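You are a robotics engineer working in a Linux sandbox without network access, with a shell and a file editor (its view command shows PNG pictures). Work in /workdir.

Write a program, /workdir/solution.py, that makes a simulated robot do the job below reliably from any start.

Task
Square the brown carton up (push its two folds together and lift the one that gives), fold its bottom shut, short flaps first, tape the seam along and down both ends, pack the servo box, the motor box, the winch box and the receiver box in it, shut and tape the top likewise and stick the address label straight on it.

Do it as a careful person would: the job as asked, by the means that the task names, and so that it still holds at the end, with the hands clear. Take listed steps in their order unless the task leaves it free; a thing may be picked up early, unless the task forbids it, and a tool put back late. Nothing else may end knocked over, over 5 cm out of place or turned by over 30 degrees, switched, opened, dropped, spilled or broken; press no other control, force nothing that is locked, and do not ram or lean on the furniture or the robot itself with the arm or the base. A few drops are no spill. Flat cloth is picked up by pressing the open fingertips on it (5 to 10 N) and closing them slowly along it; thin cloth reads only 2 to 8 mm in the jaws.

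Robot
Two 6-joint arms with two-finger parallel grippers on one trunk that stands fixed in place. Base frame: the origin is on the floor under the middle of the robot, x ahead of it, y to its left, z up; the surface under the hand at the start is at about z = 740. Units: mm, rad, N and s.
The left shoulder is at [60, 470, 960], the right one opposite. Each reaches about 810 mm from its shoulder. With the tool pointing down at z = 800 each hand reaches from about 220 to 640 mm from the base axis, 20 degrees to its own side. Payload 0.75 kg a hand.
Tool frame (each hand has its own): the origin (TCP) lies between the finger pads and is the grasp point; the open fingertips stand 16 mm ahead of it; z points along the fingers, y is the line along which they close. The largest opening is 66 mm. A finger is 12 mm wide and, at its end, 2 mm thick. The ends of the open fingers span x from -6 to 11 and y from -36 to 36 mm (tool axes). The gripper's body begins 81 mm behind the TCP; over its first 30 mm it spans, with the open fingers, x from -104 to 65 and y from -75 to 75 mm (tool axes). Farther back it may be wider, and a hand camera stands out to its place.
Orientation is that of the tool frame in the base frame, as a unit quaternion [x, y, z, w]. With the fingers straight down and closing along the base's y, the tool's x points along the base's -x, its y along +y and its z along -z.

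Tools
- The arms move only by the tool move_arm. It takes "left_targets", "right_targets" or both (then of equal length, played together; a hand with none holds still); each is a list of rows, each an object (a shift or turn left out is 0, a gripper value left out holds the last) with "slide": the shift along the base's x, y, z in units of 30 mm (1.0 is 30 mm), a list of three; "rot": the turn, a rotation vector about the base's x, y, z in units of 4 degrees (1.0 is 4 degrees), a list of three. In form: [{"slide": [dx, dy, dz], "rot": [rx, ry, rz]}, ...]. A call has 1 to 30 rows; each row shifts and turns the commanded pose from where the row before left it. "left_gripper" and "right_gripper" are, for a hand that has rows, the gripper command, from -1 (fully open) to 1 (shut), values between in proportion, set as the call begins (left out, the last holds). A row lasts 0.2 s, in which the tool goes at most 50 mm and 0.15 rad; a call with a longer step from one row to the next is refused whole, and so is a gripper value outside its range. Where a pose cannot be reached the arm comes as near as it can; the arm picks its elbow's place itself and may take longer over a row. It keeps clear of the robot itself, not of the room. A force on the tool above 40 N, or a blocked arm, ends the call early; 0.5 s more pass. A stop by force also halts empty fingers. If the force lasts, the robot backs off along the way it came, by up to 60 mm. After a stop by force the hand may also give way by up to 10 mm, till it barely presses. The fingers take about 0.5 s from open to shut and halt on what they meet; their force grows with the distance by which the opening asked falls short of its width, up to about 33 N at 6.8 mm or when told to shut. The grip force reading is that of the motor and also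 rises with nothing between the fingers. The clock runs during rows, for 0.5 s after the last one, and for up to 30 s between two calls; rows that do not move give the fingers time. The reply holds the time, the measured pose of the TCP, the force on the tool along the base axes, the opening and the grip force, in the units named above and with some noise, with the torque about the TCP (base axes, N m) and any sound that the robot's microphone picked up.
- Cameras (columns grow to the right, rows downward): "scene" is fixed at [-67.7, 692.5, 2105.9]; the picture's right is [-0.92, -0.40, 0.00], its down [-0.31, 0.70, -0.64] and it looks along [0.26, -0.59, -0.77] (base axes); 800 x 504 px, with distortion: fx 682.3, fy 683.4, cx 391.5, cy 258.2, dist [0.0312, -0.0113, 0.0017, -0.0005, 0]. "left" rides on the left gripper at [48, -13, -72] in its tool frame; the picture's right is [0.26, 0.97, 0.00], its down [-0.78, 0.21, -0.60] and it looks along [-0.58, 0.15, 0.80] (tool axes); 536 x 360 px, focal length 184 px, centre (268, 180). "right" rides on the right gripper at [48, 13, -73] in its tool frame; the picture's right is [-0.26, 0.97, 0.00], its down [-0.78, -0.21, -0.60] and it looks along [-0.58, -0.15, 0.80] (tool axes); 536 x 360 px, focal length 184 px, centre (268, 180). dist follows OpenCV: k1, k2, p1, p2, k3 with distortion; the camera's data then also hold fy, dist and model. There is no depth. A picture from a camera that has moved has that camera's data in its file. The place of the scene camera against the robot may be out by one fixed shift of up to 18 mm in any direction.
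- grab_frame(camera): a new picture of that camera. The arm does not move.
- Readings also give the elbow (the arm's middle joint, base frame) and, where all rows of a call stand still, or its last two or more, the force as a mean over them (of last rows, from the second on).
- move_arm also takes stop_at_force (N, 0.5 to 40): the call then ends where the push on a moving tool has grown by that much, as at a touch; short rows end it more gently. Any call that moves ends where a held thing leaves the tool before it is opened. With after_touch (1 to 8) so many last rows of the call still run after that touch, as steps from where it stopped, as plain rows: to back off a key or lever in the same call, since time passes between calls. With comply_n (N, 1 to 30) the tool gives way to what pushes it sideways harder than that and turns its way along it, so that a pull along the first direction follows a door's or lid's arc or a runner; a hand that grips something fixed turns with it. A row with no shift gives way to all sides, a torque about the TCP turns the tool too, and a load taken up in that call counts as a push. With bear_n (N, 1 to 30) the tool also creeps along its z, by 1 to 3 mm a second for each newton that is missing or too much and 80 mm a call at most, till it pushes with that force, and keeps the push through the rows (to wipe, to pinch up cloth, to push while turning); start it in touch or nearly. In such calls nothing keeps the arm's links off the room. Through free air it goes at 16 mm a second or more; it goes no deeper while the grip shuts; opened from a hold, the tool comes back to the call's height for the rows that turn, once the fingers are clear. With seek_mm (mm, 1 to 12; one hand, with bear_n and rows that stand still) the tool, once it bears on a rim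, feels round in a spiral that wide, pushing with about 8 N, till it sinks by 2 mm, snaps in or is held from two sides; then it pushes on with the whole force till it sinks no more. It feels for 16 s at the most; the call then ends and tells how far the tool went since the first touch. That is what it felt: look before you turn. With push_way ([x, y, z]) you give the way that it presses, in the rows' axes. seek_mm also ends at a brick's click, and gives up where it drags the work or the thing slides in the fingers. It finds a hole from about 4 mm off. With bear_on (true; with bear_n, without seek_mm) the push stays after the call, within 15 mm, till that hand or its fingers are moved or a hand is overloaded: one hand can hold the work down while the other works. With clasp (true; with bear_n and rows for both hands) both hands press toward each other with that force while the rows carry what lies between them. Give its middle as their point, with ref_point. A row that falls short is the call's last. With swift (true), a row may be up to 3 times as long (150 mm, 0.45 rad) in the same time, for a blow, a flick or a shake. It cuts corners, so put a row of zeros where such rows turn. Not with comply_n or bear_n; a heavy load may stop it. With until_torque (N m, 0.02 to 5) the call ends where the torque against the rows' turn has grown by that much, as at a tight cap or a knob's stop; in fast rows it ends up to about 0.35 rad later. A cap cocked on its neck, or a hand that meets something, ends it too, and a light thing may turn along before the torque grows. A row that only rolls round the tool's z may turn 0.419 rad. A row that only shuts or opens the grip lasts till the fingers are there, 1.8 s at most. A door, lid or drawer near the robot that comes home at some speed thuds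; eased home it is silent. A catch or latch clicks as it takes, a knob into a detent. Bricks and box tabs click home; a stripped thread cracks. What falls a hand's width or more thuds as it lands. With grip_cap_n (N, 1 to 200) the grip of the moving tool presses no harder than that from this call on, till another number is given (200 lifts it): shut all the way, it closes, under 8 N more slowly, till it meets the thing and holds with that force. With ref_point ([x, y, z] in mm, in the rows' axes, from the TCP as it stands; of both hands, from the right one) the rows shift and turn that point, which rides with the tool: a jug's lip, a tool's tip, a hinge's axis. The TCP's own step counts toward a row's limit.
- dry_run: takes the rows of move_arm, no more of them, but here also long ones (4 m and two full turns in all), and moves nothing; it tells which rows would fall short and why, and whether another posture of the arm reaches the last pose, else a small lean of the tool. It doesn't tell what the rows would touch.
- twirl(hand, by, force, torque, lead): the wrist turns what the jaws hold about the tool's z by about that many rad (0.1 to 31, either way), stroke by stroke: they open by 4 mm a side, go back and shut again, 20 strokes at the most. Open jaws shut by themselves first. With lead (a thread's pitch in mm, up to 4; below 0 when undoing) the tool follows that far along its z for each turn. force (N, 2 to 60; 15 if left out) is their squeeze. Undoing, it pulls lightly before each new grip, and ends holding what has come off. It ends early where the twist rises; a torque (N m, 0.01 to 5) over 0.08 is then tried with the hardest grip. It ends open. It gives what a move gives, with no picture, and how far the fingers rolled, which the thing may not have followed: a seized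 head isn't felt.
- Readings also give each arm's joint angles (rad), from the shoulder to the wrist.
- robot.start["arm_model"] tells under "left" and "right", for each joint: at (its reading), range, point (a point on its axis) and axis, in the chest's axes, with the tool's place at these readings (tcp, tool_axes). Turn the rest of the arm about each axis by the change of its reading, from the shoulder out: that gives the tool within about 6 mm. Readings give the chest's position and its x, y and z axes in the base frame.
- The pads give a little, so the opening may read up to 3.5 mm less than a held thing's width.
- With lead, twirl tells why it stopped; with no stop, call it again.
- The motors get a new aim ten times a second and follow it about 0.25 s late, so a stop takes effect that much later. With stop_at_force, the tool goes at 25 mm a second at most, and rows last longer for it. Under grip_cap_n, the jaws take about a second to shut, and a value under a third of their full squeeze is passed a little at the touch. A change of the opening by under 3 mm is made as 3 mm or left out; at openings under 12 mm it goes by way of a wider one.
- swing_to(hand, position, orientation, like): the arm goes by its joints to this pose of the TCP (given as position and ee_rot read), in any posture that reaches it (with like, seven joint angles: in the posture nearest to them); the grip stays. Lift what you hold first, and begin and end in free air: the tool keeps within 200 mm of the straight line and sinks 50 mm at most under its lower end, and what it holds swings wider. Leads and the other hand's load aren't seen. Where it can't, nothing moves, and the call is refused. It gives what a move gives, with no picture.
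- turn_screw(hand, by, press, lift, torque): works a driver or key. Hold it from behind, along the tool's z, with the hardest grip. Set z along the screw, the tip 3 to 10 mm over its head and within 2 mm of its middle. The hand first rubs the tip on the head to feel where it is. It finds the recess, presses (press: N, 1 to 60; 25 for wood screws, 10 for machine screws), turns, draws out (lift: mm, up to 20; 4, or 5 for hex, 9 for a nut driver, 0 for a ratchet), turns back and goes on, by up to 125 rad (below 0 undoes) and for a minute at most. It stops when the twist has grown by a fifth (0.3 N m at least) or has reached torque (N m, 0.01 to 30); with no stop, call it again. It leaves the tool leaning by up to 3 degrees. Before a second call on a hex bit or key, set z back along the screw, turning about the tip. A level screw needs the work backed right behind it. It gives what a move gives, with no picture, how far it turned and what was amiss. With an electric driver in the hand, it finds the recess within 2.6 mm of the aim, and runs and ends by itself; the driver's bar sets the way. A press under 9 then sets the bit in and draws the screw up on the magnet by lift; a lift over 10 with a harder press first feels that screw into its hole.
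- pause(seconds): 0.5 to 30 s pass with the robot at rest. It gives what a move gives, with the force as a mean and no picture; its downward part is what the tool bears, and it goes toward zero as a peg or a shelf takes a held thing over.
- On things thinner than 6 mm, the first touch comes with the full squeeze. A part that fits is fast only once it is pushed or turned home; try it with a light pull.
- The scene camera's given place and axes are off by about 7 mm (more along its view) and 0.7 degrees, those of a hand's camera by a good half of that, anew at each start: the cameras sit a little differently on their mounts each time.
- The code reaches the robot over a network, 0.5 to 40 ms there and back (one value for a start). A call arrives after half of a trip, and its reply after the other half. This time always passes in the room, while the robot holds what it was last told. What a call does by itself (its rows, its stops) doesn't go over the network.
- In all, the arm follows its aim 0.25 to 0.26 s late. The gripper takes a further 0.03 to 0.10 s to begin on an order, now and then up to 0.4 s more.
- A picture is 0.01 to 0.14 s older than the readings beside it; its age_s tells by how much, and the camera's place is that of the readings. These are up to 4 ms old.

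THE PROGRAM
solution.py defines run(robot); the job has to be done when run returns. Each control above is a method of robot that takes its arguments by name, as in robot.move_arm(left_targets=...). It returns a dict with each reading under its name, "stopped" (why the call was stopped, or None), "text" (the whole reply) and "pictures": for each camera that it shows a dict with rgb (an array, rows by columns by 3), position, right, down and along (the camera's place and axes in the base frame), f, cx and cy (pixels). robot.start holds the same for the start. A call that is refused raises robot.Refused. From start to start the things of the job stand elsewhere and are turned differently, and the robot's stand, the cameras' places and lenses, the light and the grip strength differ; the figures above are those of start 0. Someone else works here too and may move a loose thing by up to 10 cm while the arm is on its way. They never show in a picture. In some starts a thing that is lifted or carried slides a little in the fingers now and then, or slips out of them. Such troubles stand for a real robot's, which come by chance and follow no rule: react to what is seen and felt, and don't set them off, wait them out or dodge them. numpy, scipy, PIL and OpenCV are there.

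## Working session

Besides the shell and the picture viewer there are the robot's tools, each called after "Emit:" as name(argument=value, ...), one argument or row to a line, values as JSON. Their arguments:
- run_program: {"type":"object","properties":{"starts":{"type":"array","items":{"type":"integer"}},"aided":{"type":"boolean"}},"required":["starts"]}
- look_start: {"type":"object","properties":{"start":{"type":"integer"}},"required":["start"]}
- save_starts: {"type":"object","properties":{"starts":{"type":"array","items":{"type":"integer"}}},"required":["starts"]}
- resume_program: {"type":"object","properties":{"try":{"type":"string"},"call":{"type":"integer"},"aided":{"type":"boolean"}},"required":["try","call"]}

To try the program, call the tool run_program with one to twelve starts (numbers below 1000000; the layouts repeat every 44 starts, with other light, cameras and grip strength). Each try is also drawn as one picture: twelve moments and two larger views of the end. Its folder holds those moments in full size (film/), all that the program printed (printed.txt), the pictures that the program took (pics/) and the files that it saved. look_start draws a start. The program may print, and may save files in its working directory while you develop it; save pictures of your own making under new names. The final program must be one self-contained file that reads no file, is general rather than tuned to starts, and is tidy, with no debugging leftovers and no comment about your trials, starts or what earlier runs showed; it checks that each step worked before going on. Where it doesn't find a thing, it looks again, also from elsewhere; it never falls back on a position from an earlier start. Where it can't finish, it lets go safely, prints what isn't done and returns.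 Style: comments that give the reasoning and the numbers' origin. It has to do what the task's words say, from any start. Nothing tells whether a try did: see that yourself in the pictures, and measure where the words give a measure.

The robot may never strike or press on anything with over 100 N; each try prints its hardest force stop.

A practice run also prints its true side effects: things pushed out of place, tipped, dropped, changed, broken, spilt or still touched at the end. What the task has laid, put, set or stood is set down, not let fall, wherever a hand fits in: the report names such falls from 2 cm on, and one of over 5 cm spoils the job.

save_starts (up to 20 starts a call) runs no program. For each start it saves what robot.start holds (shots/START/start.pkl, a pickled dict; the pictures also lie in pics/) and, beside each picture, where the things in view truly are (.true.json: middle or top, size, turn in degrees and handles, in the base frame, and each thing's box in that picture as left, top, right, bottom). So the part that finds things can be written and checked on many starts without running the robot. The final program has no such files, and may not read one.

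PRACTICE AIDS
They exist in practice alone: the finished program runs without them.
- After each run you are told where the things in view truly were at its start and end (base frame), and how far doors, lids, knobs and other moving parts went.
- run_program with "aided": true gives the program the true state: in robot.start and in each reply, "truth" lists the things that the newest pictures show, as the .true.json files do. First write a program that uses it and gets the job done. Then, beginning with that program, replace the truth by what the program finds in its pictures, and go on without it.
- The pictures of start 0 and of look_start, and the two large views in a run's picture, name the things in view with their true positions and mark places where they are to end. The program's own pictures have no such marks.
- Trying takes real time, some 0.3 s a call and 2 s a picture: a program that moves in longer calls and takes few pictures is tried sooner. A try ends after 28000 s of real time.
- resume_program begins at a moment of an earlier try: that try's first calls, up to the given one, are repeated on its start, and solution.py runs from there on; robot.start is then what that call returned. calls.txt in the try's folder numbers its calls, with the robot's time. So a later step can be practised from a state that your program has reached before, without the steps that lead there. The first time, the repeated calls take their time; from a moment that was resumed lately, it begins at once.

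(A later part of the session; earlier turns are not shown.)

```bash
cd /workdir; sed -n 1,400p src/p8_steps.py
```

```text
# ---------------------------------------------------------------- places for the work

SQUARING_YAW = 10 * RAD      # its sharp corners then point at the two hands
WORK_YAW = 52 * RAD          # the left hand can then hold the carton while the gun goes down either end
PACKING_YAW = 85 * RAD


def work_place(job):
    """Where the carton is shut: as near to the left arm as board and feeder allow.

    It stays as far from the table's edge as the board is, and the hand must fit beside the gun.
    """
    room, (x, y, _) = Blocks(job.room(without=GOODS)), job.home['board'].p
    for y in np.arange(min(y - 200, max(-140, job.home['tape gun'].p[1] + 270)), -400, -5):
        K = Carton.standing((x + 5, y), WORK_YAW, 'bottom').rim
        outline = [(*K([u * 124, v * 87, 0])[:2], z, 0) for u in (-1, 0, 1) for v in (-1, 0, 1) for z in (TABLE + 5, TABLE + 70)]
        if room.clearance(np.array(outline)) > 22:
            return vec(x + 5, y)
    raise Trouble('there is no free place for the carton')


def squaring_place(job):
    """Unsquared, the carton is 300 mm long."""
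    x, y = work_place(job)
    return vec(x, min(y, job.places['board'].p[1] - 290))


def turning_place(job):
    """With its ends toward the two arms, the carton keeps 40 mm from the board and leaves the hand room by the gun."""
    return vec(job.home['board'].p[0] + 40, min(job.places['board'].p[1] - 272, max(-115, job.places['tape gun'].p[1] + 300)))


def packing_place(job):
    """Side on and well to the right of the board, so that a box can be put down between the two."""
    return vec(job.home['board'].p[0] + 5, max(job.places['tape gun'].p[1] + 190, min(job.places['board'].p[1] - 370, -200)))


# ---------------------------------------------------------------- squaring the carton up

def under_fold(angle, lead, below):
    """A finger's place (y, z) under the right fold, which turns about the front wall's edge."""
    return -LONG / 2 + lead - WIDE * np.cos(angle * RAD), WIDE * np.sin(angle * RAD) - below


def stand_at_folds(job, plans, places, enough):
    """Brings a hand to each fold, at the best of these places along them.

    The left fingertips stand on the table, or the carton would slip under them.
    """
    both = max(possible(plans, places), key=lambda both: min(enough, both[0].room, both[1].room))
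    stop, path = job.confirm('carton', *map(job.enter, both))
    job.body.move({job.left: stop[1:], job.right: path[1:2]}, step=10)
    job.body.move({job.left: stop[1:], job.right: path[1:2]})
    return job.touch(job.left), path


@patient
def crack_carton(job, force, skew):
    """Pushes the flat carton's folds together and lifts the right one till the walls have given.

    The push opens it only by the 3 mm that its line lies above the lower creases. So the fingers
    stand upright, where they meet both layers, and rock through that.
    """
    body, left, right = job.body, job.left, job.right
    C = job.carton.pose
    way = C.R[:, 1]
    body.hands({left: 0, right: 0})
    # Angle of the walls, lean of the tool and push in N.
    steps = ((1.2, -2, force), (7, 6, force), (16, 8, 0.6 * force), (29, 8, 6), (42, 8, 2))

    def plans(x):
        stops = [[placed(TIP, R, C([x, y, z])) for y, z in ((132, 35), (130, 5))]
                 for R in leans((-60, -75, -90), (12, 18, 24), (0, 150, 180, 210), C.R)]
        pushes = [[placed(TIP, C.R @ rx((across + skew) * RAD) @ ry(along * RAD) @ DOWN @ rz(roll),
                          C([np.clip(x, -34, 34), y, z]))
                   for across, (y, z) in [(-2, (-304, 30)), (-2, (-303, 5))]
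                   + [(across, under_fold(a, 4, 1.5 + a / 6)) for a, across, _ in steps]]
                  for along in (0, -15, 15) for roll in (0, np.pi)]
        return job.plan(left, stops), job.plan(right, pushes)

    stop, path = stand_at_folds(job, plans, (-34, 0, -64, 34), 8)
    lift = Z * (job.touch(right).p[2] - path[1].p[2] + 5)
    body.move({left: [left.braced(stop, -way * s[2], standing=True) for s in steps],
               right: [right.braced(pose.shifted(lift), way * s[2]) for pose, s in zip(path[2:], steps)]},
              press=body.arms, step=4)
    body.move({left: [stop], right: [path[4].shifted(-way * 4), path[1].shifted(Z * 12), path[0].shifted(Z * 40)]}, step=9)
    retreat(body, left, -90 * stop.R[:, 2])
    job.carton = job.carton.sheared(11 * RAD)


@patient
def open_carton(job):
    """Lifts the right fold of the cracked carton up and over, well past square."""
    body, left, right = job.body, job.left, job.right
    C, shear = job.carton.pose, job.carton.shear / RAD
    body.hands({left: 0, right: OPEN})
    first = under_fold(shear, -16, min(10, 3 * shear - 4))
    rise = [under_fold(a, 14, min(14, a)) for a in np.linspace(shear, 70, 7)]
    # Creases spring back to 0.4 of their largest fold. On the way over, the carton is slid to the
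    # right, to keep its left wall off the goods.
    over = [under_fold(a, slid - CARD / np.sin(a * RAD) + 18 / np.tan(a * RAD), below)
            for a, slid, below in ((83, 10, 14), (95, 8, 15), (108, 5, 16), (134, -35, 20),
                                   (120, -35, 18), (105, -35, 16), (92, -35, 12), (90, -36, 2))]
    risen = Carton(C, 82 * RAD).blocks()

    def plans(x):
        stops = [[placed(TIP, R, C([x, y, z])) for y, z in ((134, 35), (130, 7))]
                 for R in leans((-75, -90, -105), (30, 35, 42), (30, 120, 150, 180, 210), C.R)]
        pushes = [[placed(TIP - Y * OPEN / 2 * np.sign(R[1, 1]), R, C([np.clip(x, -34, 34), y, z]))
                   for y, z in [np.add(first, (-3, 35)), first] + rise + over]
                  for R in (C.R @ rx(20 * RAD) @ ry(along * RAD) @ DOWN @ rz(roll)
                            for along in (0, -15, 15) for roll in (0, np.pi))]
        return job.plan(left, stops, job.room() + risen), job.plan(right, pushes)

    stop, path = stand_at_folds(job, plans, (-34, 0, 34, -64, 64, -74), 10)
    body.push(right, path[2:10], step=6)
    # The other finger now presses on top, so that the table's friction can take the left hand's place.
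    job.bear(right, 14)
    retreat(body, left, -50 * stop.R[:, 2], C.R @ vec(0, 120, 130))
    body.push(right, path[10:12], step=7, bear_n=10, push_way=[0, 0, -1])
    body.push(right, path[12:13], step=7)
    body.push(right, path[13:15], step=7)
    body.push(right, path[15:], step=3)
    retreat(body, right, C.R @ vec(0, -12, 12), Z * 60)
    job.carton = job.carton.sheared(52 * RAD).moved(Pose(-30 * C.R[:, 1]))


def tumbled(carton, edge, away, place, yaw, steps):
    """The carton as it tips `away` over an edge on the table, while it is dragged to a place and yaw.

    A step is the angle that it has tipped by and the part of the drag that is done.
    """
    def moved(angle, part, shift):
        R = rz(part * carton.swing_to(yaw)) @ turn(np.cross(Z, away) * angle * RAD)
        return carton.moved(placed(edge, R, edge + part * shift))

    shift = np.r_[place - moved(90, 1, 0).middle[:2], 0]
    return [moved(angle, part, shift) for angle, part in steps]


def pinch_flap(job, *path, **options):
    """Shuts the right jaws, if need be on the way; a flap between them reads 2 mm."""
    if path:
        job.body.go(job.right, *path, grips={job.right: 0}, rest=2, **options)
    if job.body.grip(job.right, 0) < 1:
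        raise Trouble('the flap is not in the jaws')


def leave_flap(job):
    job.body.grip(job.right, 30)
    job.body.go(job.right, job.right.pose @ Pose((0, 0, -65)), step=20)


@patient
def tip_up(job, end, place, yaw):
    """Takes the lying carton by the upper flap of that end, and stands it on the other end."""
    body, right = job.body, job.right
    carton = job.carton
    away = carton.pose.R[:, 0] * (1 if end == 'bottom' else -1)
    low = Pose(vec(*carton.middle[:2], TABLE), frame(Z, x=away))
    edge = low([HIGH / 2 + (FLAP if end == 'bottom' else CARD), 0, 0])
    way = tumbled(carton, edge, low.R[:, 0], place, yaw, ((25, 0.05), (35, 0.3), (50, 0.75), (65, 1), (78, 1), (90, 1)))
    # The flap is taken in line with the carton's weight. It is bent up, as the hand cannot lie level.
    crease = low @ Pose((-HIGH / 2, 0, WIDE * np.sin(carton.shear) + CARD / 2))
    paths = []
    for R in leans((0, 15, 30, 45, -15, -30), [90], (90, 270)):
        grip = Pose((-60, 0, 0), R)
        first = crease @ Pose(R=ry(27 * RAD)) @ grip
        paths.append([(first @ Pose((0, 0, -50))).shifted(-Z * 14), first.shifted(-Z * 14), first]
                     + [step.pose @ carton.pose.inv() @ crease @ grip for step in way])
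    body.hands({right: 60})
    path, = job.confirm('carton', job.reach(right, paths))
    body.go(right, path[1], step=10, within=2)
    pinch_flap(job, path[2], step=4)
    body.carry(right, path[3:], step=12)
    # Its own weight no longer presses it flatter.
    job.carton = Carton.standing(place, way[-1].yaw, end, max(carton.shear, 78 * RAD), carton.folds)
    leave_flap(job)


def flap_plan(job, flaps, places, way):
    """Brings the right hand over one of the upright flaps; its path goes with the cartons along `way`."""
    paths = []
    for flap, along, skew, face in product(flaps, places, (0, -20, 20, -40, 40), (Z, -Z)):
        grip = Pose((64, along, 0), frame(rz(skew * RAD) @ -X, y=face))
        poses = [carton.plate(flap) @ grip for carton in way]
        paths.append([poses[0] @ Pose((0, 0, -50))] + poses)
    job.body.hands({job.right: 44})
    return job.reach(job.right, paths)


@patient
def square_up(job):
    """Presses the standing carton's two sharp corners toward each other till it is square."""
    body, left, right = job.body, job.left, job.right
    # It springs back by a degree or two.
    way = [job.carton.sheared(shear) for shear in np.linspace(job.carton.shear, 93 * RAD, 3)]

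    def catch(carton, R):
        """The open fingertips touch the two flaps beside the near corner, just above the rim."""
        corner = carton.pose([-HIGH / 2 - 20, LONG / 2, 0])
        front, side = -carton.plate('front').R[:, 2], -carton.plate('left').R[:, 2]
        half = R[:, 1] * np.sign(R[:, 1] @ front) * OPEN / 2
        return placed(TIP, R, np.linalg.solve([front, side, Z], [front @ (corner - half),
                                                                 side @ (corner + half) + CARD / 2, corner[2]]))

    paths = [[catch(way[0], R).shifted(-unit(R[:, 2] * vec(1, 1, 0)) * 50)] + [catch(c, R) for c in way]
             for R in leans((-15, -25, -35), (55, 70, 85), (0, 180))]
    body.hands({left: OPEN})
    # The right hand holds the flap next to the far corner.
    held, path = job.confirm('carton', flap_plan(job, [('back', 'bottom')], [-80], way), job.reach(left, paths))
    body.go(right, held[1], step=12, within=2)
    pinch_flap(job)
    body.go(left, path[1], step=10, within=2)
    body.move({left: path[2:], right: held[2:]}, step=6)
    body.move({left: [path[-1]], right: [held[-1]]})
    job.carton = job.carton.sheared(np.pi / 2)
    body.go(left, path[-1].shifted(path[0].p - path[1].p), path[-1] @ Pose((0, 0, -110)), step=20)
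    leave_flap(job)


@patient
def shift_carton(job, place, yaw):
    """Slides the open, standing carton to a place, by a flap."""
    carton = job.carton
    middle, shift = carton.middle, np.r_[place - carton.middle[:2], 0]
    way = [carton.moved(placed(middle, rz(t * carton.swing_to(yaw)), middle + t * shift)) for t in (0, 0.33, 0.67, 1)]
    path, = job.confirm('carton', flap_plan(job, [(wall, carton.up) for wall in WALLS], [0], way))
    job.body.go(job.right, path[1], step=12, within=2)
    pinch_flap(job)
    job.body.carry(job.right, path[2:], step=12)
    job.carton = way[-1]
    leave_flap(job)


# ---------------------------------------------------------------- folding an end shut

def on_short(side, angle, reach, along, off=3.0):
    """A point `off` outside a short flap that is folded by `angle`, in the rim's frame."""
    c, s = np.cos(angle * RAD), np.sin(angle * RAD)
    return vec(side * (LONG / 2 - reach * s + off * c), along, -CARD + reach * c + off * s)


def on_long(side, angle, reach, along, off=3.0):
    c, s = np.cos(angle * RAD), np.sin(angle * RAD)
    return vec(along, side * (WIDE / 2 - reach * s + off * c), reach * c + off * s)


FOLDS = (0, 15, 30, 45, 60, 75, 91)
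SPRUNG = 52 * RAD      # a long flap that is let go, with the short ones pressing up under it


@patient
def fold_shorts(job):
    """Pushes the short flaps against each other, and leaves the right jaws as a wedge between their edges.

    Every flap springs back when let go, and the carton slides at a touch. So each push has a
    counter-push, and each flap is held till the next one lies on it.
    """
    body, left, right = job.body, job.left, job.right
    K, shorts = job.carton.rim, job.carton.upper_flaps[:2]
    body.hands({left: 0, right: OPEN})
    # The line is as far from the first long flap as the hand's camera allows.
    line, paths = -9, []
    for tilt in (0, 15, 25):
        def pose(angle, point, finger):
            R = K.R @ rx(tilt * max(0, 1 - angle / 60) * RAD) @ frame(-Z, x=-Y)
            return placed(TIP + Y * finger, R, K(point))
        paths.append([pose(0, on_short(1, 0, r, line, 30), -34) for r in (110, 68)]
                     + [pose(a, on_short(1, a, 68 + a / 15, line), -34) for a in FOLDS]
                     + [pose(90, (x, line, z), 0) for x, z in ((3, -6), (0, -15), (0, -23))])
    pushes = [[placed(TIP, R, K(on_short(-1, 0, 64, line, 45)))] + [placed(TIP, R, K(on_short(-1, a, 64 - a / 7, line))) for a in FOLDS]
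              for R in leans((0, -12, -25), (45, 55, 65, 72), (0, 90, 180, 270), K.R)]
    wedge, push = job.confirm('carton', job.reach(right, paths), job.reach(left, pushes, job.room() + job.carton.blocks(shorts)))
    body.go(right, wedge[1], step=12, within=2)
    body.move({left: push[1:], right: wedge[2:-3]}, step=7)
    body.go(right, *wedge[-3:], step=5)
    retreat(body, left, K.R @ vec(-15, 0, 20), K.R @ vec(-90, 0, 40), step=14)
    job.carton = job.carton.folded({flap: np.pi / 2 for flap in shorts})


@patient
def fold_first_long(job):
    """The upper left finger folds the long flap on its side and stays on it; the lower one backs the wall."""
    body, left, right = job.body, job.left, job.right
    K, flap = job.carton.rim, job.carton.upper_flaps[2]
    paths = []
    for x, R in product((-50, -65), leans((-90, -75, -60), (35, 45), (90, 270), K.R)):
        across = R[:, 1] * np.sign(R[2, 1]) * OPEN
        last = -across @ K.R[:, 1] - CARD
        # The finger slides down the flap as it folds it, so that its friction holds the carton back.
        points = [on_long(1, 0, 76, x, 40)] + [on_long(1, a, np.interp(a, (0, 52, 91), (76, last + 5, last)), x)
                                               for a in (0, 17, 35, 52, 64, 77, 91)]
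        paths.append([placed(TIP, R, K(point) - across / 2) for point in points])
    body.hands({left: OPEN})
    push, = job.confirm('carton', job.reach(left, paths, job.room() + job.carton.blocks([flap])))
    for pose in push[1:5]:
        body.go(left, pose, step=7)
    # Half folded, the long flap already lies over the short ones' corners and holds them.
    if right.pose.p[2] < K.p[2] + 20:
        body.go(right, right.pose.shifted(Z * 140), step=15, grips={right: 56})
    body.push(left, push[5:], step=7)
    job.bear(left, 14)
    job.carton = job.carton.folded({flap: np.pi / 2})


@patient
def fold_second_long(job):
    """The right hand folds the last flap, in line with the left finger at the wall, or the carton would turn."""
    body, left, right = job.body, job.left, job.right
    K, (first, flap) = job.carton.rim, job.carton.upper_flaps[2:]
    x = max(-50, K.local(left.pose(TIP))[0])
    body.hands({right: 0})
    paths = [[placed(TIP, R, K(on_long(-1, 0, 70, x, 35)))] + [placed(TIP, R, K(on_long(-1, a, 70 - a / 9, x))) for a in FOLDS]
             for R in leans((90, 105, 120), (30, 42), (0, 90, 180, 270), K.R)]
    path, = job.confirm('carton', job.reach(right, paths, job.room() + job.carton.blocks([flap])))
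    body.push(right, path[1:5], step=7)
    body.push(right, path[5:], step=7)
    job.bear(right, 10)
    retreat(body, left, K.R @ vec(0, 12, 30), K.R @ vec(0, 50, 50), step=12)
    job.carton = job.carton.folded({flap: np.pi / 2, first: np.pi / 2 if job.carton.up in job.taped else SPRUNG})


@patient
def hold_seam(job):
    """One left finger folds the first long flap down again; the other lands on the second one."""
    body, left, right = job.body, job.left, job.right
    K, flap = job.carton.rim, job.carton.upper_flaps[2]
    paths = []
    for R in leans((0, -12, -24), (35, 45, 55, 65), (0, 180), K.R):
        across = R[:, 1] * np.sign(R[:, 1] @ K.R[:, 1]) * 62
        x = -97 + across @ K.R[:, 0]
        paths.append([placed(TIP, R, K(on_long(1, a, 56, x, 5)) - across / 2) for a in (20, 40, 56, 72, 90)])
    body.hands({left: 60})
    hold, = job.confirm('carton', job.reach(left, paths, job.room() + job.carton.blocks([flap])))
    body.push(left, hold[1:], step=7)
    job.bear(left, 16)
    if right.pose.p[2] < K.p[2] + 40:
        retreat(body, right, Z * 30, K.R @ vec(30, -30, 80))
    job.carton = job.carton.folded({flap: np.pi / 2})


def fold_shut(job):
    """Short flaps first, then the long ones; the left hand stays on the seam."""
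    def check(free, *least):
        job.find('carton', [free])
        if any(job.carton.fold(flap) < angle for flap, angle in zip(job.carton.upper_flaps, least)):
            raise Trouble('a flap has not stayed down')

    folds = [job.carton.fold(flap) for flap in job.carton.upper_flaps]
    if folds[2] < 35:
        fold_shorts(job)
        check(job.left, 70, 70)
    if min(folds[2:]) < 80:
        fold_first_long(job)
        check(job.right, 60, 60, 75)
        fold_second_long(job)
        check(job.left, 60, 60, 35, 75)
    hold_seam(job)
    check(job.right, 60, 60, 80, 80)


# ---------------------------------------------------------------- taping

ROLLER = vec(141.5, -50.5, 0)
GUN_BALLS = np.array([(x, -18, 0, 22) for x in (-135, -100, -65, -30)]
                     + [(40, 7, 0, 58), (100, -40, 0, 30), (135, -45, 0, 28)], float)
# It is held at the root of its handle, next to its weight, where it does not swivel in the jaws.
GUN_GRIP = Pose((-45, -18.5, -2), DOWN @ rz(np.pi))


@patient
def take_gun(job):
    body, right = job.body, job.right
    # The wrist's roll has a gap just where this grip falls; a gun that is taken askew turns into line.
    grips = [job.pose('tape gun') @ Pose(GUN_GRIP.p, rz(askew * RAD) @ GUN_GRIP.R) for askew in (0, 4, -4, 8, -8, 12, -12)]
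    grip = next((g for g in grips if right.postures(g) and right.postures(g.shifted(Z * 60))), grips[0])
    body.hands({right: OPEN})
    (_, grip), = job.confirm('tape gun', job.reach(right, [[grip.shifted(Z * 60), grip]], job.carton.blocks(), []))
    body.go(right, grip, step=10, within=2, grips={right: 50})
    if not 17 < body.grip(right, 0) < 26:
        raise Trouble('the tape gun is not in the jaws')
    job.origin['tape gun'] = job.home['tape gun']
    job.take('tape gun', right, GUN_BALLS, GUN_GRIP.inv())
    body.carry(right, [grip.shifted(Z * 30)], step=6)
    body.carry(right, [grip.shifted(Z * 110)], step=15)
    job.find('tape gun', [], 3)


def put_back(job, name):
    """Sets what a hand holds down where it was taken."""
    arm, pose = job.held[name]
    grip = job.origin[name] @ pose.inv()
    travel(job.body, arm, grip.shifted(Z * 70), job.everything(), margin=15, within=2)
    job.body.carry(arm, [grip.shifted(Z * 8)], step=12)
    job.body.push(arm, [grip.shifted(-Z * 4)], step=3)
    job.body.grip(arm, min(OPEN, arm.width + 30))
    job.leave(name, job.origin[name])
    job.body.go(arm, grip.shifted(Z * 90), step=15)
```

```bash
cd /workdir; sed -n 400,730p src/p8_steps.py; cat src/p9_run.py
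```

```text
    job.body.go(arm, grip.shifted(Z * 90), step=15)


def run_tape(job):
    """One strip: up the right end, along the seam and down the left end.

    The gun twists in the jaws like a spring. Held aslant to the card, it evens out the roller's push.
    """
    body, left, right = job.body, job.left, job.right
    end, top = LONG / 2 + CARD + 12, 14.5      # where the roller's middle is when it touches

    def gun(angle, x, z):
        """The tool's pose with the roller at (x, z) and the gun pointing `angle` down from the seam."""
        K = job.carton.rim
        return placed(ROLLER, K.R @ ry(angle * RAD) @ rx(np.pi / 2), K([x, 0, z])) @ job.held['tape gun'][1].inv()

    def roll(way, force, *path, step=7):
        body.push(right, path, step=step, bear_n=force, push_way=(job.carton.rim.R @ way).tolist())

    def free(*path):
        """Off the card; the push has left the arm's aim off, so each pose is reached before the next."""
        right.lag = np.zeros(6)
        for pose in path:
            body.carry(right, [pose], step=7, within=3)

    job.reach(right, [[gun(130, end + 45, -66), gun(130, end + 28, -66)]],
              beyond=[gun(130, end, top), gun(86, 100, top), gun(86, -end, top), gun(30, -end, -60)])
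    body.carry(right, [gun(130, end + 3, -66)], step=10)
    job.taped.add(job.carton.up)
    roll(-X, 4, *[gun(130, end, -66)] * 4, gun(130, end, 4), step=5)
    free(gun(120, end + 3, top + 4), gun(86, end - 18, top + 3))
    roll(-Z, 5, *[gun(86, end - 18, top)] * 4, gun(86, -20, top))

    # The tape now holds the flaps. The left hand makes way, and holds the carton beside the seam.
    K = job.carton.rim
    body.go(left, left.pose.shifted(Z * 60), step=15)
    pin_down(job, K, ((-70, 62), (-50, 62)), leans((-60, -75, -90), (45, 55, 65), (0, 90, 180, 270), K.R))
    roll(-Z, 5, gun(86, 14 - end, top))
    free(gun(70, 8 - end, top + 4), gun(45, -end - 4, top), gun(30, -end - 3, -2))
    roll(X, 3, *[gun(30, -end, -2)] * 4, gun(30, -end, -41), step=5)
    # Tipped forward, the gun brings its blade on to the tape.
    for a in (44, 52, 58, 64):
        roll(X, 3, gun(a, -end, -41), step=5)
    free(gun(55, -end - 25, -41), gun(55, -end - 40, 40))
    body.carry(right, [gun(75, -end - 40, 110)], step=15)
    retreat(body, left, Z * 70)


def pin_down(job, top, spots, axes=None):
    """The left fingertips press on one of these spots of a level face, and stay there."""
    job.body.hands({job.left: 0})
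    paths = [[placed(TIP, R, top([x, y, z])) for z in (35, 7)] for x, y in spots
             for R in axes or leans((-55, -80, -105), (40, 52, 64), (0, 180, 90, 270))]
    job.body.go(job.left, job.reach(job.left, paths, job.everything(), []).path[1], step=8, within=2)
    job.bear(job.left, 20)


def tape_holds(job):
    """Each hand looks along the seam from beyond its end."""
    views = job.glance('carton')
    K = job.carton.rim
    for arm in job.body.arms:
        inward = K.yaw / RAD + 180 * (arm is job.right)
        views.append(job.look(arm, K([-arm.side * 90, 0, -10]), (inward - 20, inward, inward + 20), (35, 45, 55), (200, 260)))
    job.track('carton', views)
    return True


def shut_and_tape(job):
    fold_shut(job)
    for attempt in range(3):
        try:
            take_gun(job)
            break
        except Trouble as trouble:
            if attempt == 2:
                raise
            let_go(job, job.right, trouble)
    run_tape(job)
    put_back(job, 'tape gun')


# ---------------------------------------------------------------- turning the carton over

@patient
def slide_shut(job, place, yaw):
    """Both open hands clasp the shut carton's ends and take it along the table."""
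    body = job.body
    line = job.carton.rim @ Pose((0, 0, -26))
    end = Pose(vec(*place, line.p[2]), rz(yaw - np.pi / 2))
    way = [line.toward(end, t) for t in (0, 0.33, 0.67, 1)]
    body.hands({arm: OPEN for arm in body.arms})
    plans = []
    for arm in body.arms:
        side, options = -arm.side, []
        for face, tilt, aslant in product((1, -1), (80, 70, 60, 50), (0, 18)):
            R = rx(side * aslant * RAD) @ ry(-side * tilt * RAD) @ frame(-side * X, y=face * Y)
            tool = placed(TIP, R, (side * (LONG / 2 + 10), 0, 0))
            off = tool.shifted(X * side * 14)
            options.append([way[0] @ off @ Pose((0, 0, -35)), way[0] @ off] + [step @ tool for step in way] + [end @ off])
        plans.append(job.reach(arm, options))
    paths = dict(zip(body.arms, job.confirm('carton', *plans)))
    body.move({arm: path[1:3] for arm, path in paths.items()}, step=8)
    if body.move({arm: path[2:3] * 8 + path[3:-1] for arm, path in paths.items()}, step=12, press=body.arms, clasp=True, bear_n=3):
        raise Trouble('the hands were stopped while they held the carton')
    job.carton = job.carton.moved(end @ line.inv())
    for arm in body.arms:
        arm.lag = np.zeros(6)
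    body.move({arm: path[-1:] for arm, path in paths.items()}, step=6)
    for arm in body.arms:
        retreat(body, arm, -60 * arm.pose.R[:, 2])


@patient
def lay_down(job, place):
    """Takes the near flap that the carton stands on by its right end, and lays the carton on its far wall.

    No other part of the shut carton fits the jaws. The inner finger pushes the short flap aside
    and wedges between the two, so the carton is pinned down while it goes in and comes out.
    """
    body, left, right = job.body, job.left, job.right
    carton = job.carton
    K = carton.rim
    edge = vec(*K([0, WIDE / 2 + CARD / 2, 0])[:2], TABLE)
    paths = []
    for yaw, tilt in product((5, -5, 15), (24, 30)):
        way = tumbled(carton, edge, K.R[:, 1], place, yaw * RAD, ((5, 0.05), (20, 0.25), (45, 0.6), (70, 0.9), (90, 1)))
        grip = Pose(vec(*K([LONG / 2 - 8, -WIDE / 2, 0])[:2], TABLE + 42), K.R @ ry(-tilt * RAD) @ frame(-X, x=-Z))
        held = [step.pose @ carton.pose.inv() @ grip for step in way]
        paths.append([grip @ Pose((0, 0, -60)), grip @ Pose((0, 0, -40)), grip] + held + [held[-1] @ Pose((0, 0, -60))])
    body.hands({right: 34})
    plan = job.reach(right, paths)
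    path, = job.confirm('carton', plan)
    pin_down(job, job.carton.rim, [(-85, -62)])
    body.go(right, path[1], step=10, within=2)
    body.go(right, path[2], step=4, within=3)
    pinch_flap(job)
    retreat(body, left, Z * 40, vec(-20, 150, 90))
    body.carry(right, path[3:-1], step=10)
    job.carton = job.carton.moved(path[-2] @ path[2].inv())
    pin_down(job, Pose(job.carton.middle + Z * (WIDE + CARD) / 2, rz(job.carton.yaw)), [(-25, 85)])
    body.grip(right, 16)
    body.go(right, path[-1], step=6)
    retreat(body, left, Z * 40, vec(-20, 190, 110))


# ---------------------------------------------------------------- packing

def height(box):
    return 2 * np.abs(box.pose.R[2]) @ box.half


def box_grips(box, slants):
    """Tool poses on a box, in its own frame. A slant leans the fingers toward the camera, about the jaws' line."""
    up = np.argmax(np.abs(box.pose.R[2]))
    point = box.pose.p + Z * max(box.half[up] - 14, 20 - box.half[up])
    return [box.pose.inv() @ Pose(point, frame(-Z, y=way * box.pose.R[:, k]) @ ry(slant * RAD))
            for k in range(3) if k != up and box.half[k] < 27 for way in (1, -1) for slant in slants]


def from_above(pose):
    return [pose.shifted(Z * 55), pose]


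def free_slot(job):
    """The top of the lower of two stacks, in the rim's frame. The hand fits in only along the carton's middle line."""
    slots = [vec(54, 0, CARD - HIGH), vec(-54, 0, CARD - HIGH)]
    for name in job.packed:
        x, _, z = job.carton.rim.local(job.pose(name).p) + Z * height(job.block(name)) / 2
        if z > slots[int(x < 0)][2]:
            slots[int(x < 0)] = vec(np.sign(x) * np.clip(abs(x), 44, 64), 0, z)
    return min(slots, key=lambda slot: round(slot[2]))


def into_carton(job, box, grip):
    """The ways in which the hand can bring a box to its slot: along its fingers, with its back toward the middle."""
    K, slot, hand = job.carton.rim, free_slot(job), box.pose @ grip
    under = Pose(box.pose.p - Z * height(box) / 2, frame(Z, y=hand.R[:, 1]))
    ends = [K @ Pose(slot, rz(flip)) @ under.inv() @ hand for flip in (0, np.pi)]
    return [[end.shifted(Z * 205 - K.R[:, 0] * slot[0] * 0.7), end] for end in ends]


def ease(plans):
    """How comfortable plans are, in mm of clearance; a nearly stretched arm counts as tight."""
    return min(min(plan.room, 3 + min(map(plan.arm.slack, plan.path)) / 8) for plan in plans)


def packing_plans(job, name, box):
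    """The right hand's way to a box and from there into the carton."""
    others = job.room(without=[name]) + job.carton.blocks()

    def plans(grip):
        return (job.plan(job.right, [from_above(box.pose @ grip)], others, []),
                job.plan(job.right, into_carton(job, box, grip), job.everything(), [], enough=8))

    return max(possible(plans, box_grips(box, (8, 15, 22, -24, -32))), key=ease)


def relay_plans(job, name):
    """The left hand's way to a box and from there to a spot where the right hand can take it."""
    box, board = job.block(name), job.block('board')
    others = job.room(without=[name]) + job.carton.blocks()
    long = box.pose.R[:, np.argmax(box.half * (np.abs(box.pose.R[2]) < 0.5))]
    R = rz(np.arctan(long[0] / long[1])) @ box.pose.R

    def plans(y):
        spot = vec(job.home['board'].p[0] - 60, y, TABLE)
        outside = np.max(np.abs(board.pose.local(spot)[:2]) - board.half[:2])
        there = Block(Pose(spot + Z * (height(box) / 2 + height(board) * (outside < 0)), R), 2 * box.half)
        if -25 < outside < 45 or any(np.linalg.norm((job.pose(n).p - spot)[:2]) < 85 for n in GOODS if n != name):
            raise Trouble('there is no free spot for the %s' % name)
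        onward = ease(packing_plans(job, name, there))
        both = max(possible(lambda grip: [job.plan(job.left, [from_above(b.pose @ grip)], others, []) for b in (box, there)],
                            box_grips(box, (0, 18, 32, -18, -32, -45))), key=ease)
        return min(onward, ease(both)) - abs(y) / 200, both

    return max(possible(plans, np.arange(-125, 101, 25)), key=lambda found: found[0])[1]


def carry_box(job, name, take, put):
    """Picks a box up and sets it down, along two planned paths."""
    body, arm, box = job.body, take.arm, job.block(name)
    width = 2 * np.abs(take.path[1].R[:, 1] @ box.pose.R) @ box.half
    (above, grip), = job.confirm(name, job.enter(take))
    body.go(arm, grip, step=10, within=2)
    if not width - 6 < body.grip(arm, width - 7) < width + 3:
        raise Trouble('the %s is not in the jaws' % name)
    job.origin[name] = job.pose(name)
    job.take(name, arm, np.array([[0, 0, 0, np.linalg.norm(box.half) - 6]]), take.path[1].inv() @ box.pose)
    body.carry(arm, [above], step=10)
    job.enter(put)
    above, end = job.confirm('carton', put)[0] if arm is job.right else put.path
    job.track(name, job.glance(name), 3)
    body.carry(arm, [end.toward(above, 0.5)], step=12)
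    body.carry(arm, [end.shifted(Z * 6)], step=10)
    job.touch(arm)
    job.leave(name)
    body.grip(arm, width + 14)
    arm.lag = np.zeros(6)
    body.go(arm, end.toward(above, 0.5), above, step=12)


@patient
def pack_box(job, name):
    """What the right hand cannot reach with ease, the left one first brings nearer."""
    job.body.hands({arm: OPEN for arm in job.body.arms})
    try:
        plans = packing_plans(job, name, job.block(name))
    except Trouble:
        plans = None
    if plans and ease(plans) > (0 if name in job.origin else 3.5):
        carry_box(job, name, *plans)
    else:
        carry_box(job, name, *relay_plans(job, name))
        retreat(job.body, job.left, vec(-20, 170, 130))


# ---------------------------------------------------------------- the label

LABEL = SIZES['label'][0]
BITE = 14.0      # how far the fingertips reach over the label's end


def label_hand(grip, near, slope):
    """The tool's pose when the label's near third, which is stiff in the jaws, slopes down from the frame `near`."""
    return near @ Pose(R=ry(slope * RAD)) @ Pose((BITE, 0, 0)) @ grip


def label_place(job):
    """The middle of the left top flap, along the seam."""
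    return job.carton.rim @ Pose((0, WIDE / 4, CARD))


def laying(job, grip):
    """The way down. The far end lands first and then stays where it is."""
    third, slope, poses = LABEL / 3, 32, []
    for droop, above in ((46, 25), (46, 0), (30, 0), (15, 0), (0, 0)):
        c, s = 2 * np.cos(droop * RAD) + np.cos(slope * RAD), 2 * np.sin(droop * RAD) + np.sin(slope * RAD)
        poses.append(label_hand(grip, label_place(job) @ Pose((LABEL / 2 - third * c, 0, third * s + above)), slope))
    return poses


@patient
def take_label(job):
    """Pinches the end that stands out of the feeder, and draws the label off."""
    body, left = job.body, job.left
    near = job.pose('feeder') @ Pose((-LABEL / 2, 0, 0))

    def plans(grip):
        low, shut = (label_hand(grip, near @ Pose((x, 0, z)), 25) for x, z in ((1, 6), (3, 16)))
        take = [low.shifted(-near.R[:, 0] * 40), low, shut, shut.shifted(near.R @ vec(-100, 0, 70))]
        return job.plan(left, [take], job.everything(), []), job.plan(left, [laying(job, grip)]), grip

    grips = [placed(TIP, R, (0, 0, 0)) for R in leans((0, -15, -30), [90], (90, 270))]
    take, _, grip = max(possible(plans, grips), key=lambda found: ease(found[:2]))
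    body.hands({left: 22})
    path, = job.confirm('feeder', job.enter(take))
    body.go(left, path[1], step=6, within=1.5)
    body.go(left, path[2], step=3, grips={left: 0}, rest=3)
    left.load = np.column_stack([grip.local([(x, y, -x / 4) for x in (5, 45, 85) for y in (-30, 0, 30)]), [11] * 9])
    body.go(left, path[3], step=6)
    return grip


@patient
def stick_label(job, grip):
    """The right fingertips stick the label's far end down, the left hand lets go, and the rest is pressed on."""
    body, left, right = job.body, job.left, job.right
    path, = job.confirm('carton', job.reach(left, [laying(job, grip)]))
    K = label_place(job)
    job.look(right, K([0, 0, 40]), (110, 140, 170), (25, 45), (200, 260))
    body.go(left, path[1], step=5, within=1.5)
    body.go(left, *path[2:], step=4, within=1.5)
    left.load = None
    body.hands({right: 0})
    press = job.reach(right, [[placed(TIP, R, K([38, 0, z])) for z in (35, 5)]
                              for R in leans((40, 70, 100), (0, 15, 30), (0, 90, 180, 270))]).path[1]
    body.go(right, press, step=8, within=2)
    job.bear(right, 8)
    body.go(left, path[-1].shifted(Z * 5), step=2, grips={left: 13}, rest=3)
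    body.go(left, path[-1].shifted(K.R @ vec(-30, 0, 9)), step=4)
    retreat(body, left, K.R @ vec(-30, 0, 60), vec(0, 120, 60))
    for x in (-38, -76):
        spot = press.shifted(K.R[:, 0] * x)
        right.lag = np.zeros(6)
        body.go(right, right.pose.shifted(Z * 30), spot.shifted(Z * 25), spot, step=8, within=2)
        job.bear(right, 8)
    retreat(body, right, Z * 120)
    job.packed['label'] = job.carton.pose.inv() @ K

# ---------------------------------------------------------------- the whole job

def let_go(job, arm, trouble):
    """Frees a hand after a step that went wrong, and takes it back the way that its fingers point."""
    print('Once more, as %s.' % trouble)
    body, name = job.body, next((name for name, (holder, _) in job.held.items() if holder is arm), None)
    arm.lag = np.zeros(6)
    if name and arm.width < max(10, arm.asked + 1.5):
        pose = job.pose(name)
        job.leave(name, Pose((*pose.p[:2], job.origin[name].p[2]), job.origin[name].R))
    if name in job.held:
        retreat(body, arm, Z * 120)
        put_back(job, name)
    elif Blocks(job.everything()).clearance(arm.balls()) < 40:
        if arm.width > arm.asked + 0.7:
            body.grip(arm, min(OPEN, arm.width + 20))
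        retreat(body, arm, -55 * arm.pose.R[:, 2], Z * 70)


def pursue(job, next_step):
    """Does the step that the state of things calls for, and looks again, till there is none."""
    tried = Counter()
    while True:
        step, *args = next_step(job, tried) or [None]
        if not step:
            return
        if tried[step] == 6:
            raise Trouble('one of its steps fails again and again')
        tried[step] += 1
        try:
            step(job, *args)
        except Trouble as trouble:
            for arm in (job.right, job.left):
                let_go(job, arm, trouble)


def seen_carton(job):
    job.find('carton', (job.right, job.left))
    return job.carton


def squaring(job, tried):
    carton = seen_carton(job)
    shear = carton.shear / RAD
    if not carton.up:
        if shear < 6.5:
            return (crack_carton, *((21, 0), (24, 0), (24, -3), (27, 3))[tried[crack_carton] % 4])
        return (open_carton,) if shear < 40 else (tip_up, 'bottom', squaring_place(job), SQUARING_YAW)
    if shear < 87.5 - tried[square_up]:
        placed_well = carton.near(squaring_place(job), SQUARING_YAW, 45, 15)
        return (square_up,) if placed_well else (shift_carton, squaring_place(job), SQUARING_YAW)


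def shutting(job, tried):
    carton = seen_carton(job)
    if carton.up in job.taped:
        return None if tape_holds(job) else (shut_and_tape,)
    slack = 1 + tried[shift_carton] / 2
    if max(map(carton.fold, carton.upper_flaps[2:])) < 35 and not carton.near(work_place(job), WORK_YAW, 14 * slack, 4 * slack):
        return shift_carton, work_place(job), WORK_YAW
    return (shut_and_tape,)


def turning_over(job, tried):
    carton, place = seen_carton(job), turning_place(job)
    if carton.up == 'bottom':
        return (lay_down, place + (15, 0)) if carton.near(place, SQUARING_YAW, 30, 10) else (slide_shut, place, SQUARING_YAW)
    if not carton.up:
        return tip_up, 'top', packing_place(job), PACKING_YAW
    if not carton.near(packing_place(job), PACKING_YAW, 25, 10):
        return shift_carton, packing_place(job), PACKING_YAW


def packing(name):
    def next_step(job, tried):
        job.find(name, (job.right, job.left))
        if np.all(np.abs(job.carton.rim.local(job.pose(name).p)[:2]) < (LONG / 2, WIDE / 2)):
            job.packed[name] = job.carton.pose.inv() @ job.places.pop(name)
        else:
            return pack_box, name
    return next_step


def label_carton(job):
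    stick_label(job, take_label(job))


def labelling(job, tried):
    if 'label' not in job.packed:
        seen_carton(job)
        return (label_carton,)
    K = label_place(job)
    job.track('label', [job.look(job.right, K.p, (60, 100, 140), (10, 30), (220, 280))] + job.glance('label'))


STAGES = ([('square the carton up', squaring), ('shut and tape its bottom', shutting), ('turn it over', turning_over)]
          + [('pack the ' + name, packing(name)) for name in GOODS]
          + [('shut and tape its top', shutting), ('stick the label on', labelling)])


def park(job):
    for arm in (job.right, job.left):
        travel(job.body, arm, PARKED[arm.hand], job.everything(), step=45)
```

```bash
cd /workdir; cat src/lib.py src/dv.py mock.py mont.py solution.py
```

```text
# development loader and harness: all parts in one namespace
import glob as _g, os as _o, pickle, time, sys, re as _re, copy as _copy, traceback
SRC=_o.environ.get('SRC','/workdir/src')
for _f in sorted(_g.glob(SRC+'/p[0-9]*.py')):
    exec(compile(open(_f).read(), _f, 'exec'), globals())
np.set_printoptions(precision=1, suppress=True, linewidth=170)
def I(v): return str(np.round(v).astype(int).tolist()).replace(' ','')
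def load(f): return pickle.load(open(f,'rb'))
def loads(f):
    with open(f,'rb') as h:
        while True:
            try: yield pickle.load(h)
            except EOFError: return
TR={}; FRESH={}; LOG=[None]
def log(*a):
    if LOG[0]: print(*a,file=LOG[0],flush=True)
    else: print(*a,flush=True)
class Spy:
    """counts calls, keeps the truth, logs odd lines"""
    def __init__(s,robot,n=0): s.r=robot; s.n=n; s.start=robot.start; s.Refused=robot.Refused; s.t=0; s.see(robot.start)
    def see(s,r):
        new={t['name']:t for t in r.get('truth',[])}; FRESH.update(new); TR.update(new); s.t=r.get('time_s',s.t)
    def __getattr__(s,k):
        def f(**a):
            s.n+=1
            if k!='grab_frame' and s.looked: FRESH.clear()
            s.looked=k=='grab_frame'; r=getattr(s.r,k)(**a); s.see(r)
            if k!='grab_frame':
                for l in r.get('text','').split('\n'):
                    if l.startswith('stopped'): l=l[:95]+' L%s R%s'%(I(r['left_wrist_force']),I(r['right_wrist_force']))
                    if l.strip() and not l.startswith(('left','right','chest','time_s','stops so far')): log(f'   >>{s.n}',l[:200])
            else:
                for p in r['pictures'].values(): p['call']=s.n
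            return r
        return f
    looked=False
TNAME={'board':'goods board','feeder':'address label','label':'address label','tape gun':'red tape gun'}
def tfit(T):
    W={n.split()[2]:t for n,t in T.items() if n.endswith('wall')}
    th=[t['now'] if w!='back' else 180-t['now'] for w,t in W.items()]
    if not th: return None
    th=th[0]*RAD
    folds={(w,e):TR.get(f'brown carton {w} {e} flap',{'now':0})['now']*RAD for w in WALLS for e in ('top','bottom')}
    pl=Carton(Pose(),th,folds).plates(); A=[];B=[]
    for n,t in T.items():
        k=n.split()[2:]
        if n=='brown carton': key='front'
        elif n.endswith('wall'): key=k[0]
        elif n.endswith('flap'): key=(k[0],k[1])
        else: continue
        p,l,h=pl[key]; A.append(p([h/2,0,0])); B.append(t['centre'])
    A=np.array(A);B=np.array(B,float)
    if th<10*RAD and 'brown carton' in TR: return Carton(tpose(TR['brown carton'],740),th,folds)
    if len(A)<4: return None
    R=Rot.align_vectors(B-B.mean(0),A-A.mean(0))[0].as_matrix()
    return Carton(Pose(B.mean(0)-R@A.mean(0),R),th,folds)
def tpose(t,z=None):
    c=np.array(t['centre'],float)
    if z is not None: c[2]=z
    return Pose(c,rz((t['yaw']+90*('gun' not in t['name']))*RAD))
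def cs(c): return f"{(c.up or 'l')[0]}{I(c.middle)} y{c.yaw/RAD:.0f} W{c.shear/RAD:.0f} "+' '.join(f'{k[0][0]}{k[1][0]}{v/RAD:.0f}' for k,v in c.folds.items() if abs(v)>4*RAD and not(c.up and k[1]!=c.up and v>1.3))
def state(job,name):
    if name=='carton':
        c=job.carton; t=tfit(FRESH); s=cs(c)
        if t:
            s+=f' | err{I(c.middle-t.middle-job.gauge)} y{-c.swing_to(t.yaw)/RAD:.0f} W{(c.shear-t.shear)/RAD:.0f} '+' '.join(f'{k[0][0]}{k[1][0]}={v/RAD:.0f}' for k,v in t.folds.items() if abs(v-c.folds.get(k,0))>7*RAD and f'brown carton {k[0]} {k[1]} flap' in FRESH)
            if t.up!=c.up or max(np.abs(t.pose.R[2]))<.998: s+=' TILT'+str(t.pose.R[2].round(2))
        return s
    p=job.pose(name); s=f'{I(p.p)} y{p.yaw/RAD:.0f}'; t=FRESH.get(TNAME.get(name,name))
    if name in job.held: h=job.held[name][1]; s+=f' held{I(h.p)}'+(I(turn_of(h.R@GUN_GRIP.R)/RAD) if 'gun' in name else '')
    if t: s+=f" | err{I(p.p-t['centre']-job.gauge)} y{((p.yaw-tpose(t).yaw)/RAD+90)%180-90:.0f}"
    return s
def unlean(R):
    z=R[:,2]; az=np.arctan2(z[1],z[0])/RAD; t=np.arccos(np.clip(-z[2],-1,1))/RAD; M=lean(az,t,0).T@R
    return round(az),round(t),round(np.arctan2(M[1,0],M[0,0])/RAD)
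def frozen(job):
    b=job.body; r,rep=b.robot,b.reply; b.robot=b.reply=None; d=pickle.dumps(job); b.robot,b.reply=r,rep; return d
REC=[None]
def record(*a):
    if REC[0]: pickle.dump(a,REC[0]); REC[0].flush()
def wrap(owner,name,make):
    if owner: setattr(owner,name,make(getattr(owner,name)))
    else: globals()[name]=make(globals()[name])
Job.gauge=np.zeros(3)
def instrument():
    def view(f):
        def g(eyes,name,pic,arms):
            v=f(eyes,name,pic,arms); v.call=pic.get('call'); v.name=name
            record('shot',v.call,name,dict(pic,rgb=cv2.imencode('.png',pic['rgb'])[1]),arms,dict(FRESH)); return v
        return g
    wrap(Eyes,'view',view)
    def seeing(tag):
        def make(f):
            def g(job,name,views,*a):
                record(tag,job.body.robot.n,name,[v.call for v in views],a,frozen(job),dict(FRESH)); t=time.process_time(); m=f(job,name,views,*a)
                log(f"  {job.body.robot.n} {tag} {name.split()[-1 if 'gun' in name else 0]} {''.join(v.name[0] for v in views)} {m.shown:.0f}/{m.part*100:.0f}%/{m.doubt:.1f}{'' if m.sure else '!'}",state(job,name),*[f'{time.process_time()-t:.0f}s']*(tag=='hunt')); return m
            return g
        return make
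    wrap(Job,'track',seeing('track')); wrap(Job,'hunt',seeing('hunt'))
    def enter(f):
        def g(job,p):
            if p.room<6 or min(map(p.arm.slack,p.path))<15: log('    ',p.arm.hand,'room',round(p.room),unlean(p.path[0].R),'slack',round(min(map(p.arm.slack,p.path))),'q5',round(p.posture[4],1))
            return f(job,p)
        return g
    wrap(Job,'enter',enter)
    def step(n):
        def make(f):
            def g(job,*a):
                r=job.body.robot; log(f'{r.n} t{r.t:.0f} {n}',*[x if isinstance(x,(str,int)) else I(x) if isinstance(x,np.ndarray) else '' for x in a]); record('ck',r.n,n,frozen(job),dict(TR))
                try: return f(job,*a)
                except Trouble as e:
                    if not hasattr(e,'told'): e.told=1; log(f'  !!{r.n} {n}:',repr(e),'line',[x.lineno for x in traceback.extract_tb(e.__traceback__) if 'p8_' in x.filename])
                    raise
            return g
        return make
    for n in 'crack_carton open_carton tip_up square_up shift_carton fold_shorts fold_first_long fold_second_long hold_seam take_gun run_tape put_back tape_holds slide_shut lay_down pack_box take_label stick_label'.split(): wrap(None,n,step(n))
def restore(robot,run,n):
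    ck=[r for r in loads(_g.glob(f'/workdir/runs/{run}_*/rec.pkl')[0]) if r[0]=='ck' and r[1]==n][0]
    job=pickle.loads(ck[3]); TR.update(ck[4]); job.body.robot=Spy(robot,n); return job
def drive(robot,first=0,last=99,resume=None,before=None):
    LOG[0]=open('log.txt','w'); REC[0]=open('rec.pkl','wb'); instrument(); t0=time.time()
    try:
        if resume: job=restore(robot,*resume)
        else:
            job=Job(Spy(robot)); job.begin(); t=TR.get('brown carton')
            if t: job.gauge=(job.carton.pose.p-t['centre'])*(1,1,0)
            log('gauge',I(job.gauge),*[n.split()[0][:2]+state(job,n).replace(' ','') for n in job.places])
        if before: before(job)
        for k,(what,nxt) in list(enumerate(STAGES))[first:last]:
            record('ck',job.body.robot.n,what,frozen(job),dict(TR)); log(f'== {job.body.robot.n} stage {k} {what}'); pursue(job,nxt)
        park(job); end='DONE'
    except Exception as e:
        end='FAILED '+repr(e); log(traceback.format_exc(limit=-4) if not isinstance(e,Trouble) else '')
    log(end,f'{(time.time()-t0)/60:.0f} min cpu {time.process_time():.0f}'); print(end)
exec(compile(open('/workdir/src/dv.py').read(),'dv','exec'),globals())
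# drawing helpers for development
def draw(view,things,sought=None,scale=2,width=1.5,crop=None,tag=''):
    rgb=view.image@np.linalg.inv(CHANNELS).T; im=np.clip(rgb*120,0,255)[:,:,::-1].astype('u1').copy()
    im[view.clear==0]=im[view.clear==0]*0.8+vec(40,0,20)
    im=cv2.resize(im,None,fx=scale,fy=scale,interpolation=cv2.INTER_CUBIC)
    e=Edges(view,things,sought or things,5); miss,trust=e.match(np.zeros(len(e.at)),width)
    for a,t,pl in zip(e.at,trust,e.plain):
        c=((255,255,0) if pl else (0,255,0)) if t>.25 else ((255,0,255) if pl else (0,0,255))
        cv2.circle(im,tuple((((a+.5)*scale-.5)*16).astype(int)),14,c,-1,cv2.LINE_AA,4)
    if crop:
        m=(np.median(e.at,0) if len(e.at) else view.centre)*scale; H,W=im.shape[:2]
        x=int(np.clip(m[0]-crop[0]/2,0,max(0,W-crop[0]))); y=int(np.clip(m[1]-crop[1]/2,0,max(0,H-crop[1]))); im=im[y:y+crop[1],x:x+crop[0]].copy()
    cv2.putText(im,str(tag),(4,14),0,.5,(0,255,255)); return im
def sheet(ims,cols,out='v/a.png'):
    H=max(m.shape[0] for m in ims);W=max(m.shape[1] for m in ims); O=np.zeros(((len(ims)+cols-1)//cols*H,cols*W,3),'u1')
    for i,m in enumerate(ims): O[i//cols*H:i//cols*H+m.shape[0],i%cols*W:i%cols*W+m.shape[1]]=m
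    cv2.imwrite(out if out.startswith('/') else '/workdir/'+out,O)
# kinematic dry run of the whole job: perfect tracking, no physics, no pictures
import sys,json; sys.path.insert(0,'/workdir/src'); import lib; from lib import *
class Mock:
    class Refused(Exception): pass
    def __init__(s):
        s.q={h:PARKED[h].copy() for h in SIDE}; s.L={h:Links(h) for h in SIDE}; LEAD[:]=0; s.w={'left':66.,'right':66.}; s.t=0; s.n=0; s.start=s.reply()
    def reply(s):
        r={'time_s':s.t,'stopped':None,'text':''}
        for h in SIDE: r[h+'_joint angles']=np.insert(s.q[h],2,0); r[h+'_gripper_width']=s.w[h]
        return r
    def move_arm(s,**k):
        s.n+=1
        for h,L in s.L.items():
            P=L.forward(s.q[h]); bad=0
            for row in k.get(h+'_targets') or []:
                P=Pose(P.p+30*np.array(row.get('slide',[0,0,0])),turn(4*RAD*np.array(row.get('rot',[0,0,0]),float))@P.R); s.q[h]=L.follow(P,s.q[h])
                if (joint_room(s.q[h])<0 or L.slack(P)<0) and not bad: bad=1; log('  MOCK: out of reach',h,P.p,s.q[h].round(2))
            if h+'_gripper' in k:
                w=(1-k[h+'_gripper'])*33; st=[f.name for f in traceback.extract_stack()]
                s.w[h]=2.2 if 'pinch_flap' in st else 21 if 'take_gun' in st and w==0 else w+6 if 'carry_box' in st else w
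        d=apart(*[a.balls(s.q[a.hand]) for a in s.job.body.arms])
        if d<12: log('  MOCK: arms',round(d),'apart at',s.n)
        s.t+=.5+.2*max(len(k.get(h+'_targets') or []) for h in SIDE)
        return s.reply()
def truth(i):
    T={}
    for c in ['scene','left','right']:
        for t in json.load(open(f'/workdir/shots/{i}/pics/000_{c}.true.json'))['things']: T[t['name']]=t
    return T
def layjob(i):
    rng=np.random.default_rng(i); job=Job(Mock()); job.body.robot.job=job; T=truth(i) if i<20 else {}
    cx,cy=np.subtract(T['address label']['centre'][:2],(124,230)) if T else (rng.uniform(395,506),rng.uniform(-234,-32))
    u=lambda a,b=None:np.r_[rng.uniform(-a,a,2),0]; yaw=lambda a:rz(rng.uniform(-a,a)*RAD)
    B=Pose(vec(cx-61,cy+245,744.5)+u(8),yaw(4)); P={'board':B,'feeder':Pose((cx+124,cy+230,815),yaw(3)),'tape gun':Pose(vec(cx+40,cy-415,769)+u(40)*(1.5,.3,0),rz(10*RAD)@yaw(16))}
    for n,(x,y) in zip(GOODS,((-47,50),(-47,-50),(47,50),(47,-50))): P[n]=B@Pose((x,y,4.5+SIZES[n][2]/2),yaw(6))
    for n in P:
        if TNAME.get(n,n) in T: P[n]=tpose(T[TNAME.get(n,n)])
    C=tpose(T['brown carton'],740) if 'brown carton' in T else Pose(vec(cx,cy,740)+u(30),yaw(9))
    job.carton=job.last_seen=Carton(C,3*RAD); job.places=P; job.home=dict(P); job.set_walls(); return job
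Job.find=lambda *a:None; Job.track=lambda *a:Match(99,1,1); Job.glance=lambda *a:[]; Eyes.shoot=lambda *a:(0,0,0); Eyes.view=lambda *a:None
def play(i,first=0,last=99):
    job=layjob(i); t0=time.time()
    try:
        for what,nxt in STAGES[first:last]: pursue(job,nxt)
        park(job); log(i,'DONE',job.body.robot.n,'calls',round(job.body.robot.t),'s; cpu',round(time.time()-t0))
    except Trouble as e: log(i,'FAILED',what,e)
if __name__=='__main__':
    tr=Job.track; instrument(); Job.track=tr; Eyes.view=lambda *a:None; lib.frozen=lambda j:0
    import lib as _l; _l.tape_holds=(lambda f:lambda j:f(j) or True)(_l.tape_holds)
    for i in sys.argv[1:]: play(int(i))
import sys,cv2,numpy as np
# usage: mont.py out cols scale files...
out,cols,sc=sys.argv[1],int(sys.argv[2]),float(sys.argv[3])
ims=[]
for f in sys.argv[4:]:
    crop=None;rot=False
    if f.endswith('@r'): f=f[:-2];rot=True
    if ':' in f: f,c=f.split(':'); crop=[int(x) for x in c.split(',')]
    m=cv2.imread(f)
    if crop: m=m[crop[1]:crop[3],crop[0]:crop[2]]
    if rot: m=m[::-1,::-1]
    m=cv2.resize(m,None,fx=sc,fy=sc,interpolation=cv2.INTER_CUBIC if sc>1 else cv2.INTER_AREA)
    cv2.putText(m,f.split('/')[-1][:-4],(4,14),0,0.5,(0,255,255),1)
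    ims.append(m)
H=max(m.shape[0] for m in ims);W=max(m.shape[1] for m in ims)
rows=(len(ims)+cols-1)//cols
O=np.zeros((rows*H,cols*W,3),np.uint8)
for i,m in enumerate(ims): O[(i//cols)*H:(i//cols)*H+m.shape[0],(i%cols)*W:(i%cols)*W+m.shape[1]]=m
cv2.imwrite(out,O)
import sys; sys.path.insert(0,'/workdir/src'); from lib import *
def run(robot): drive(robot)
```

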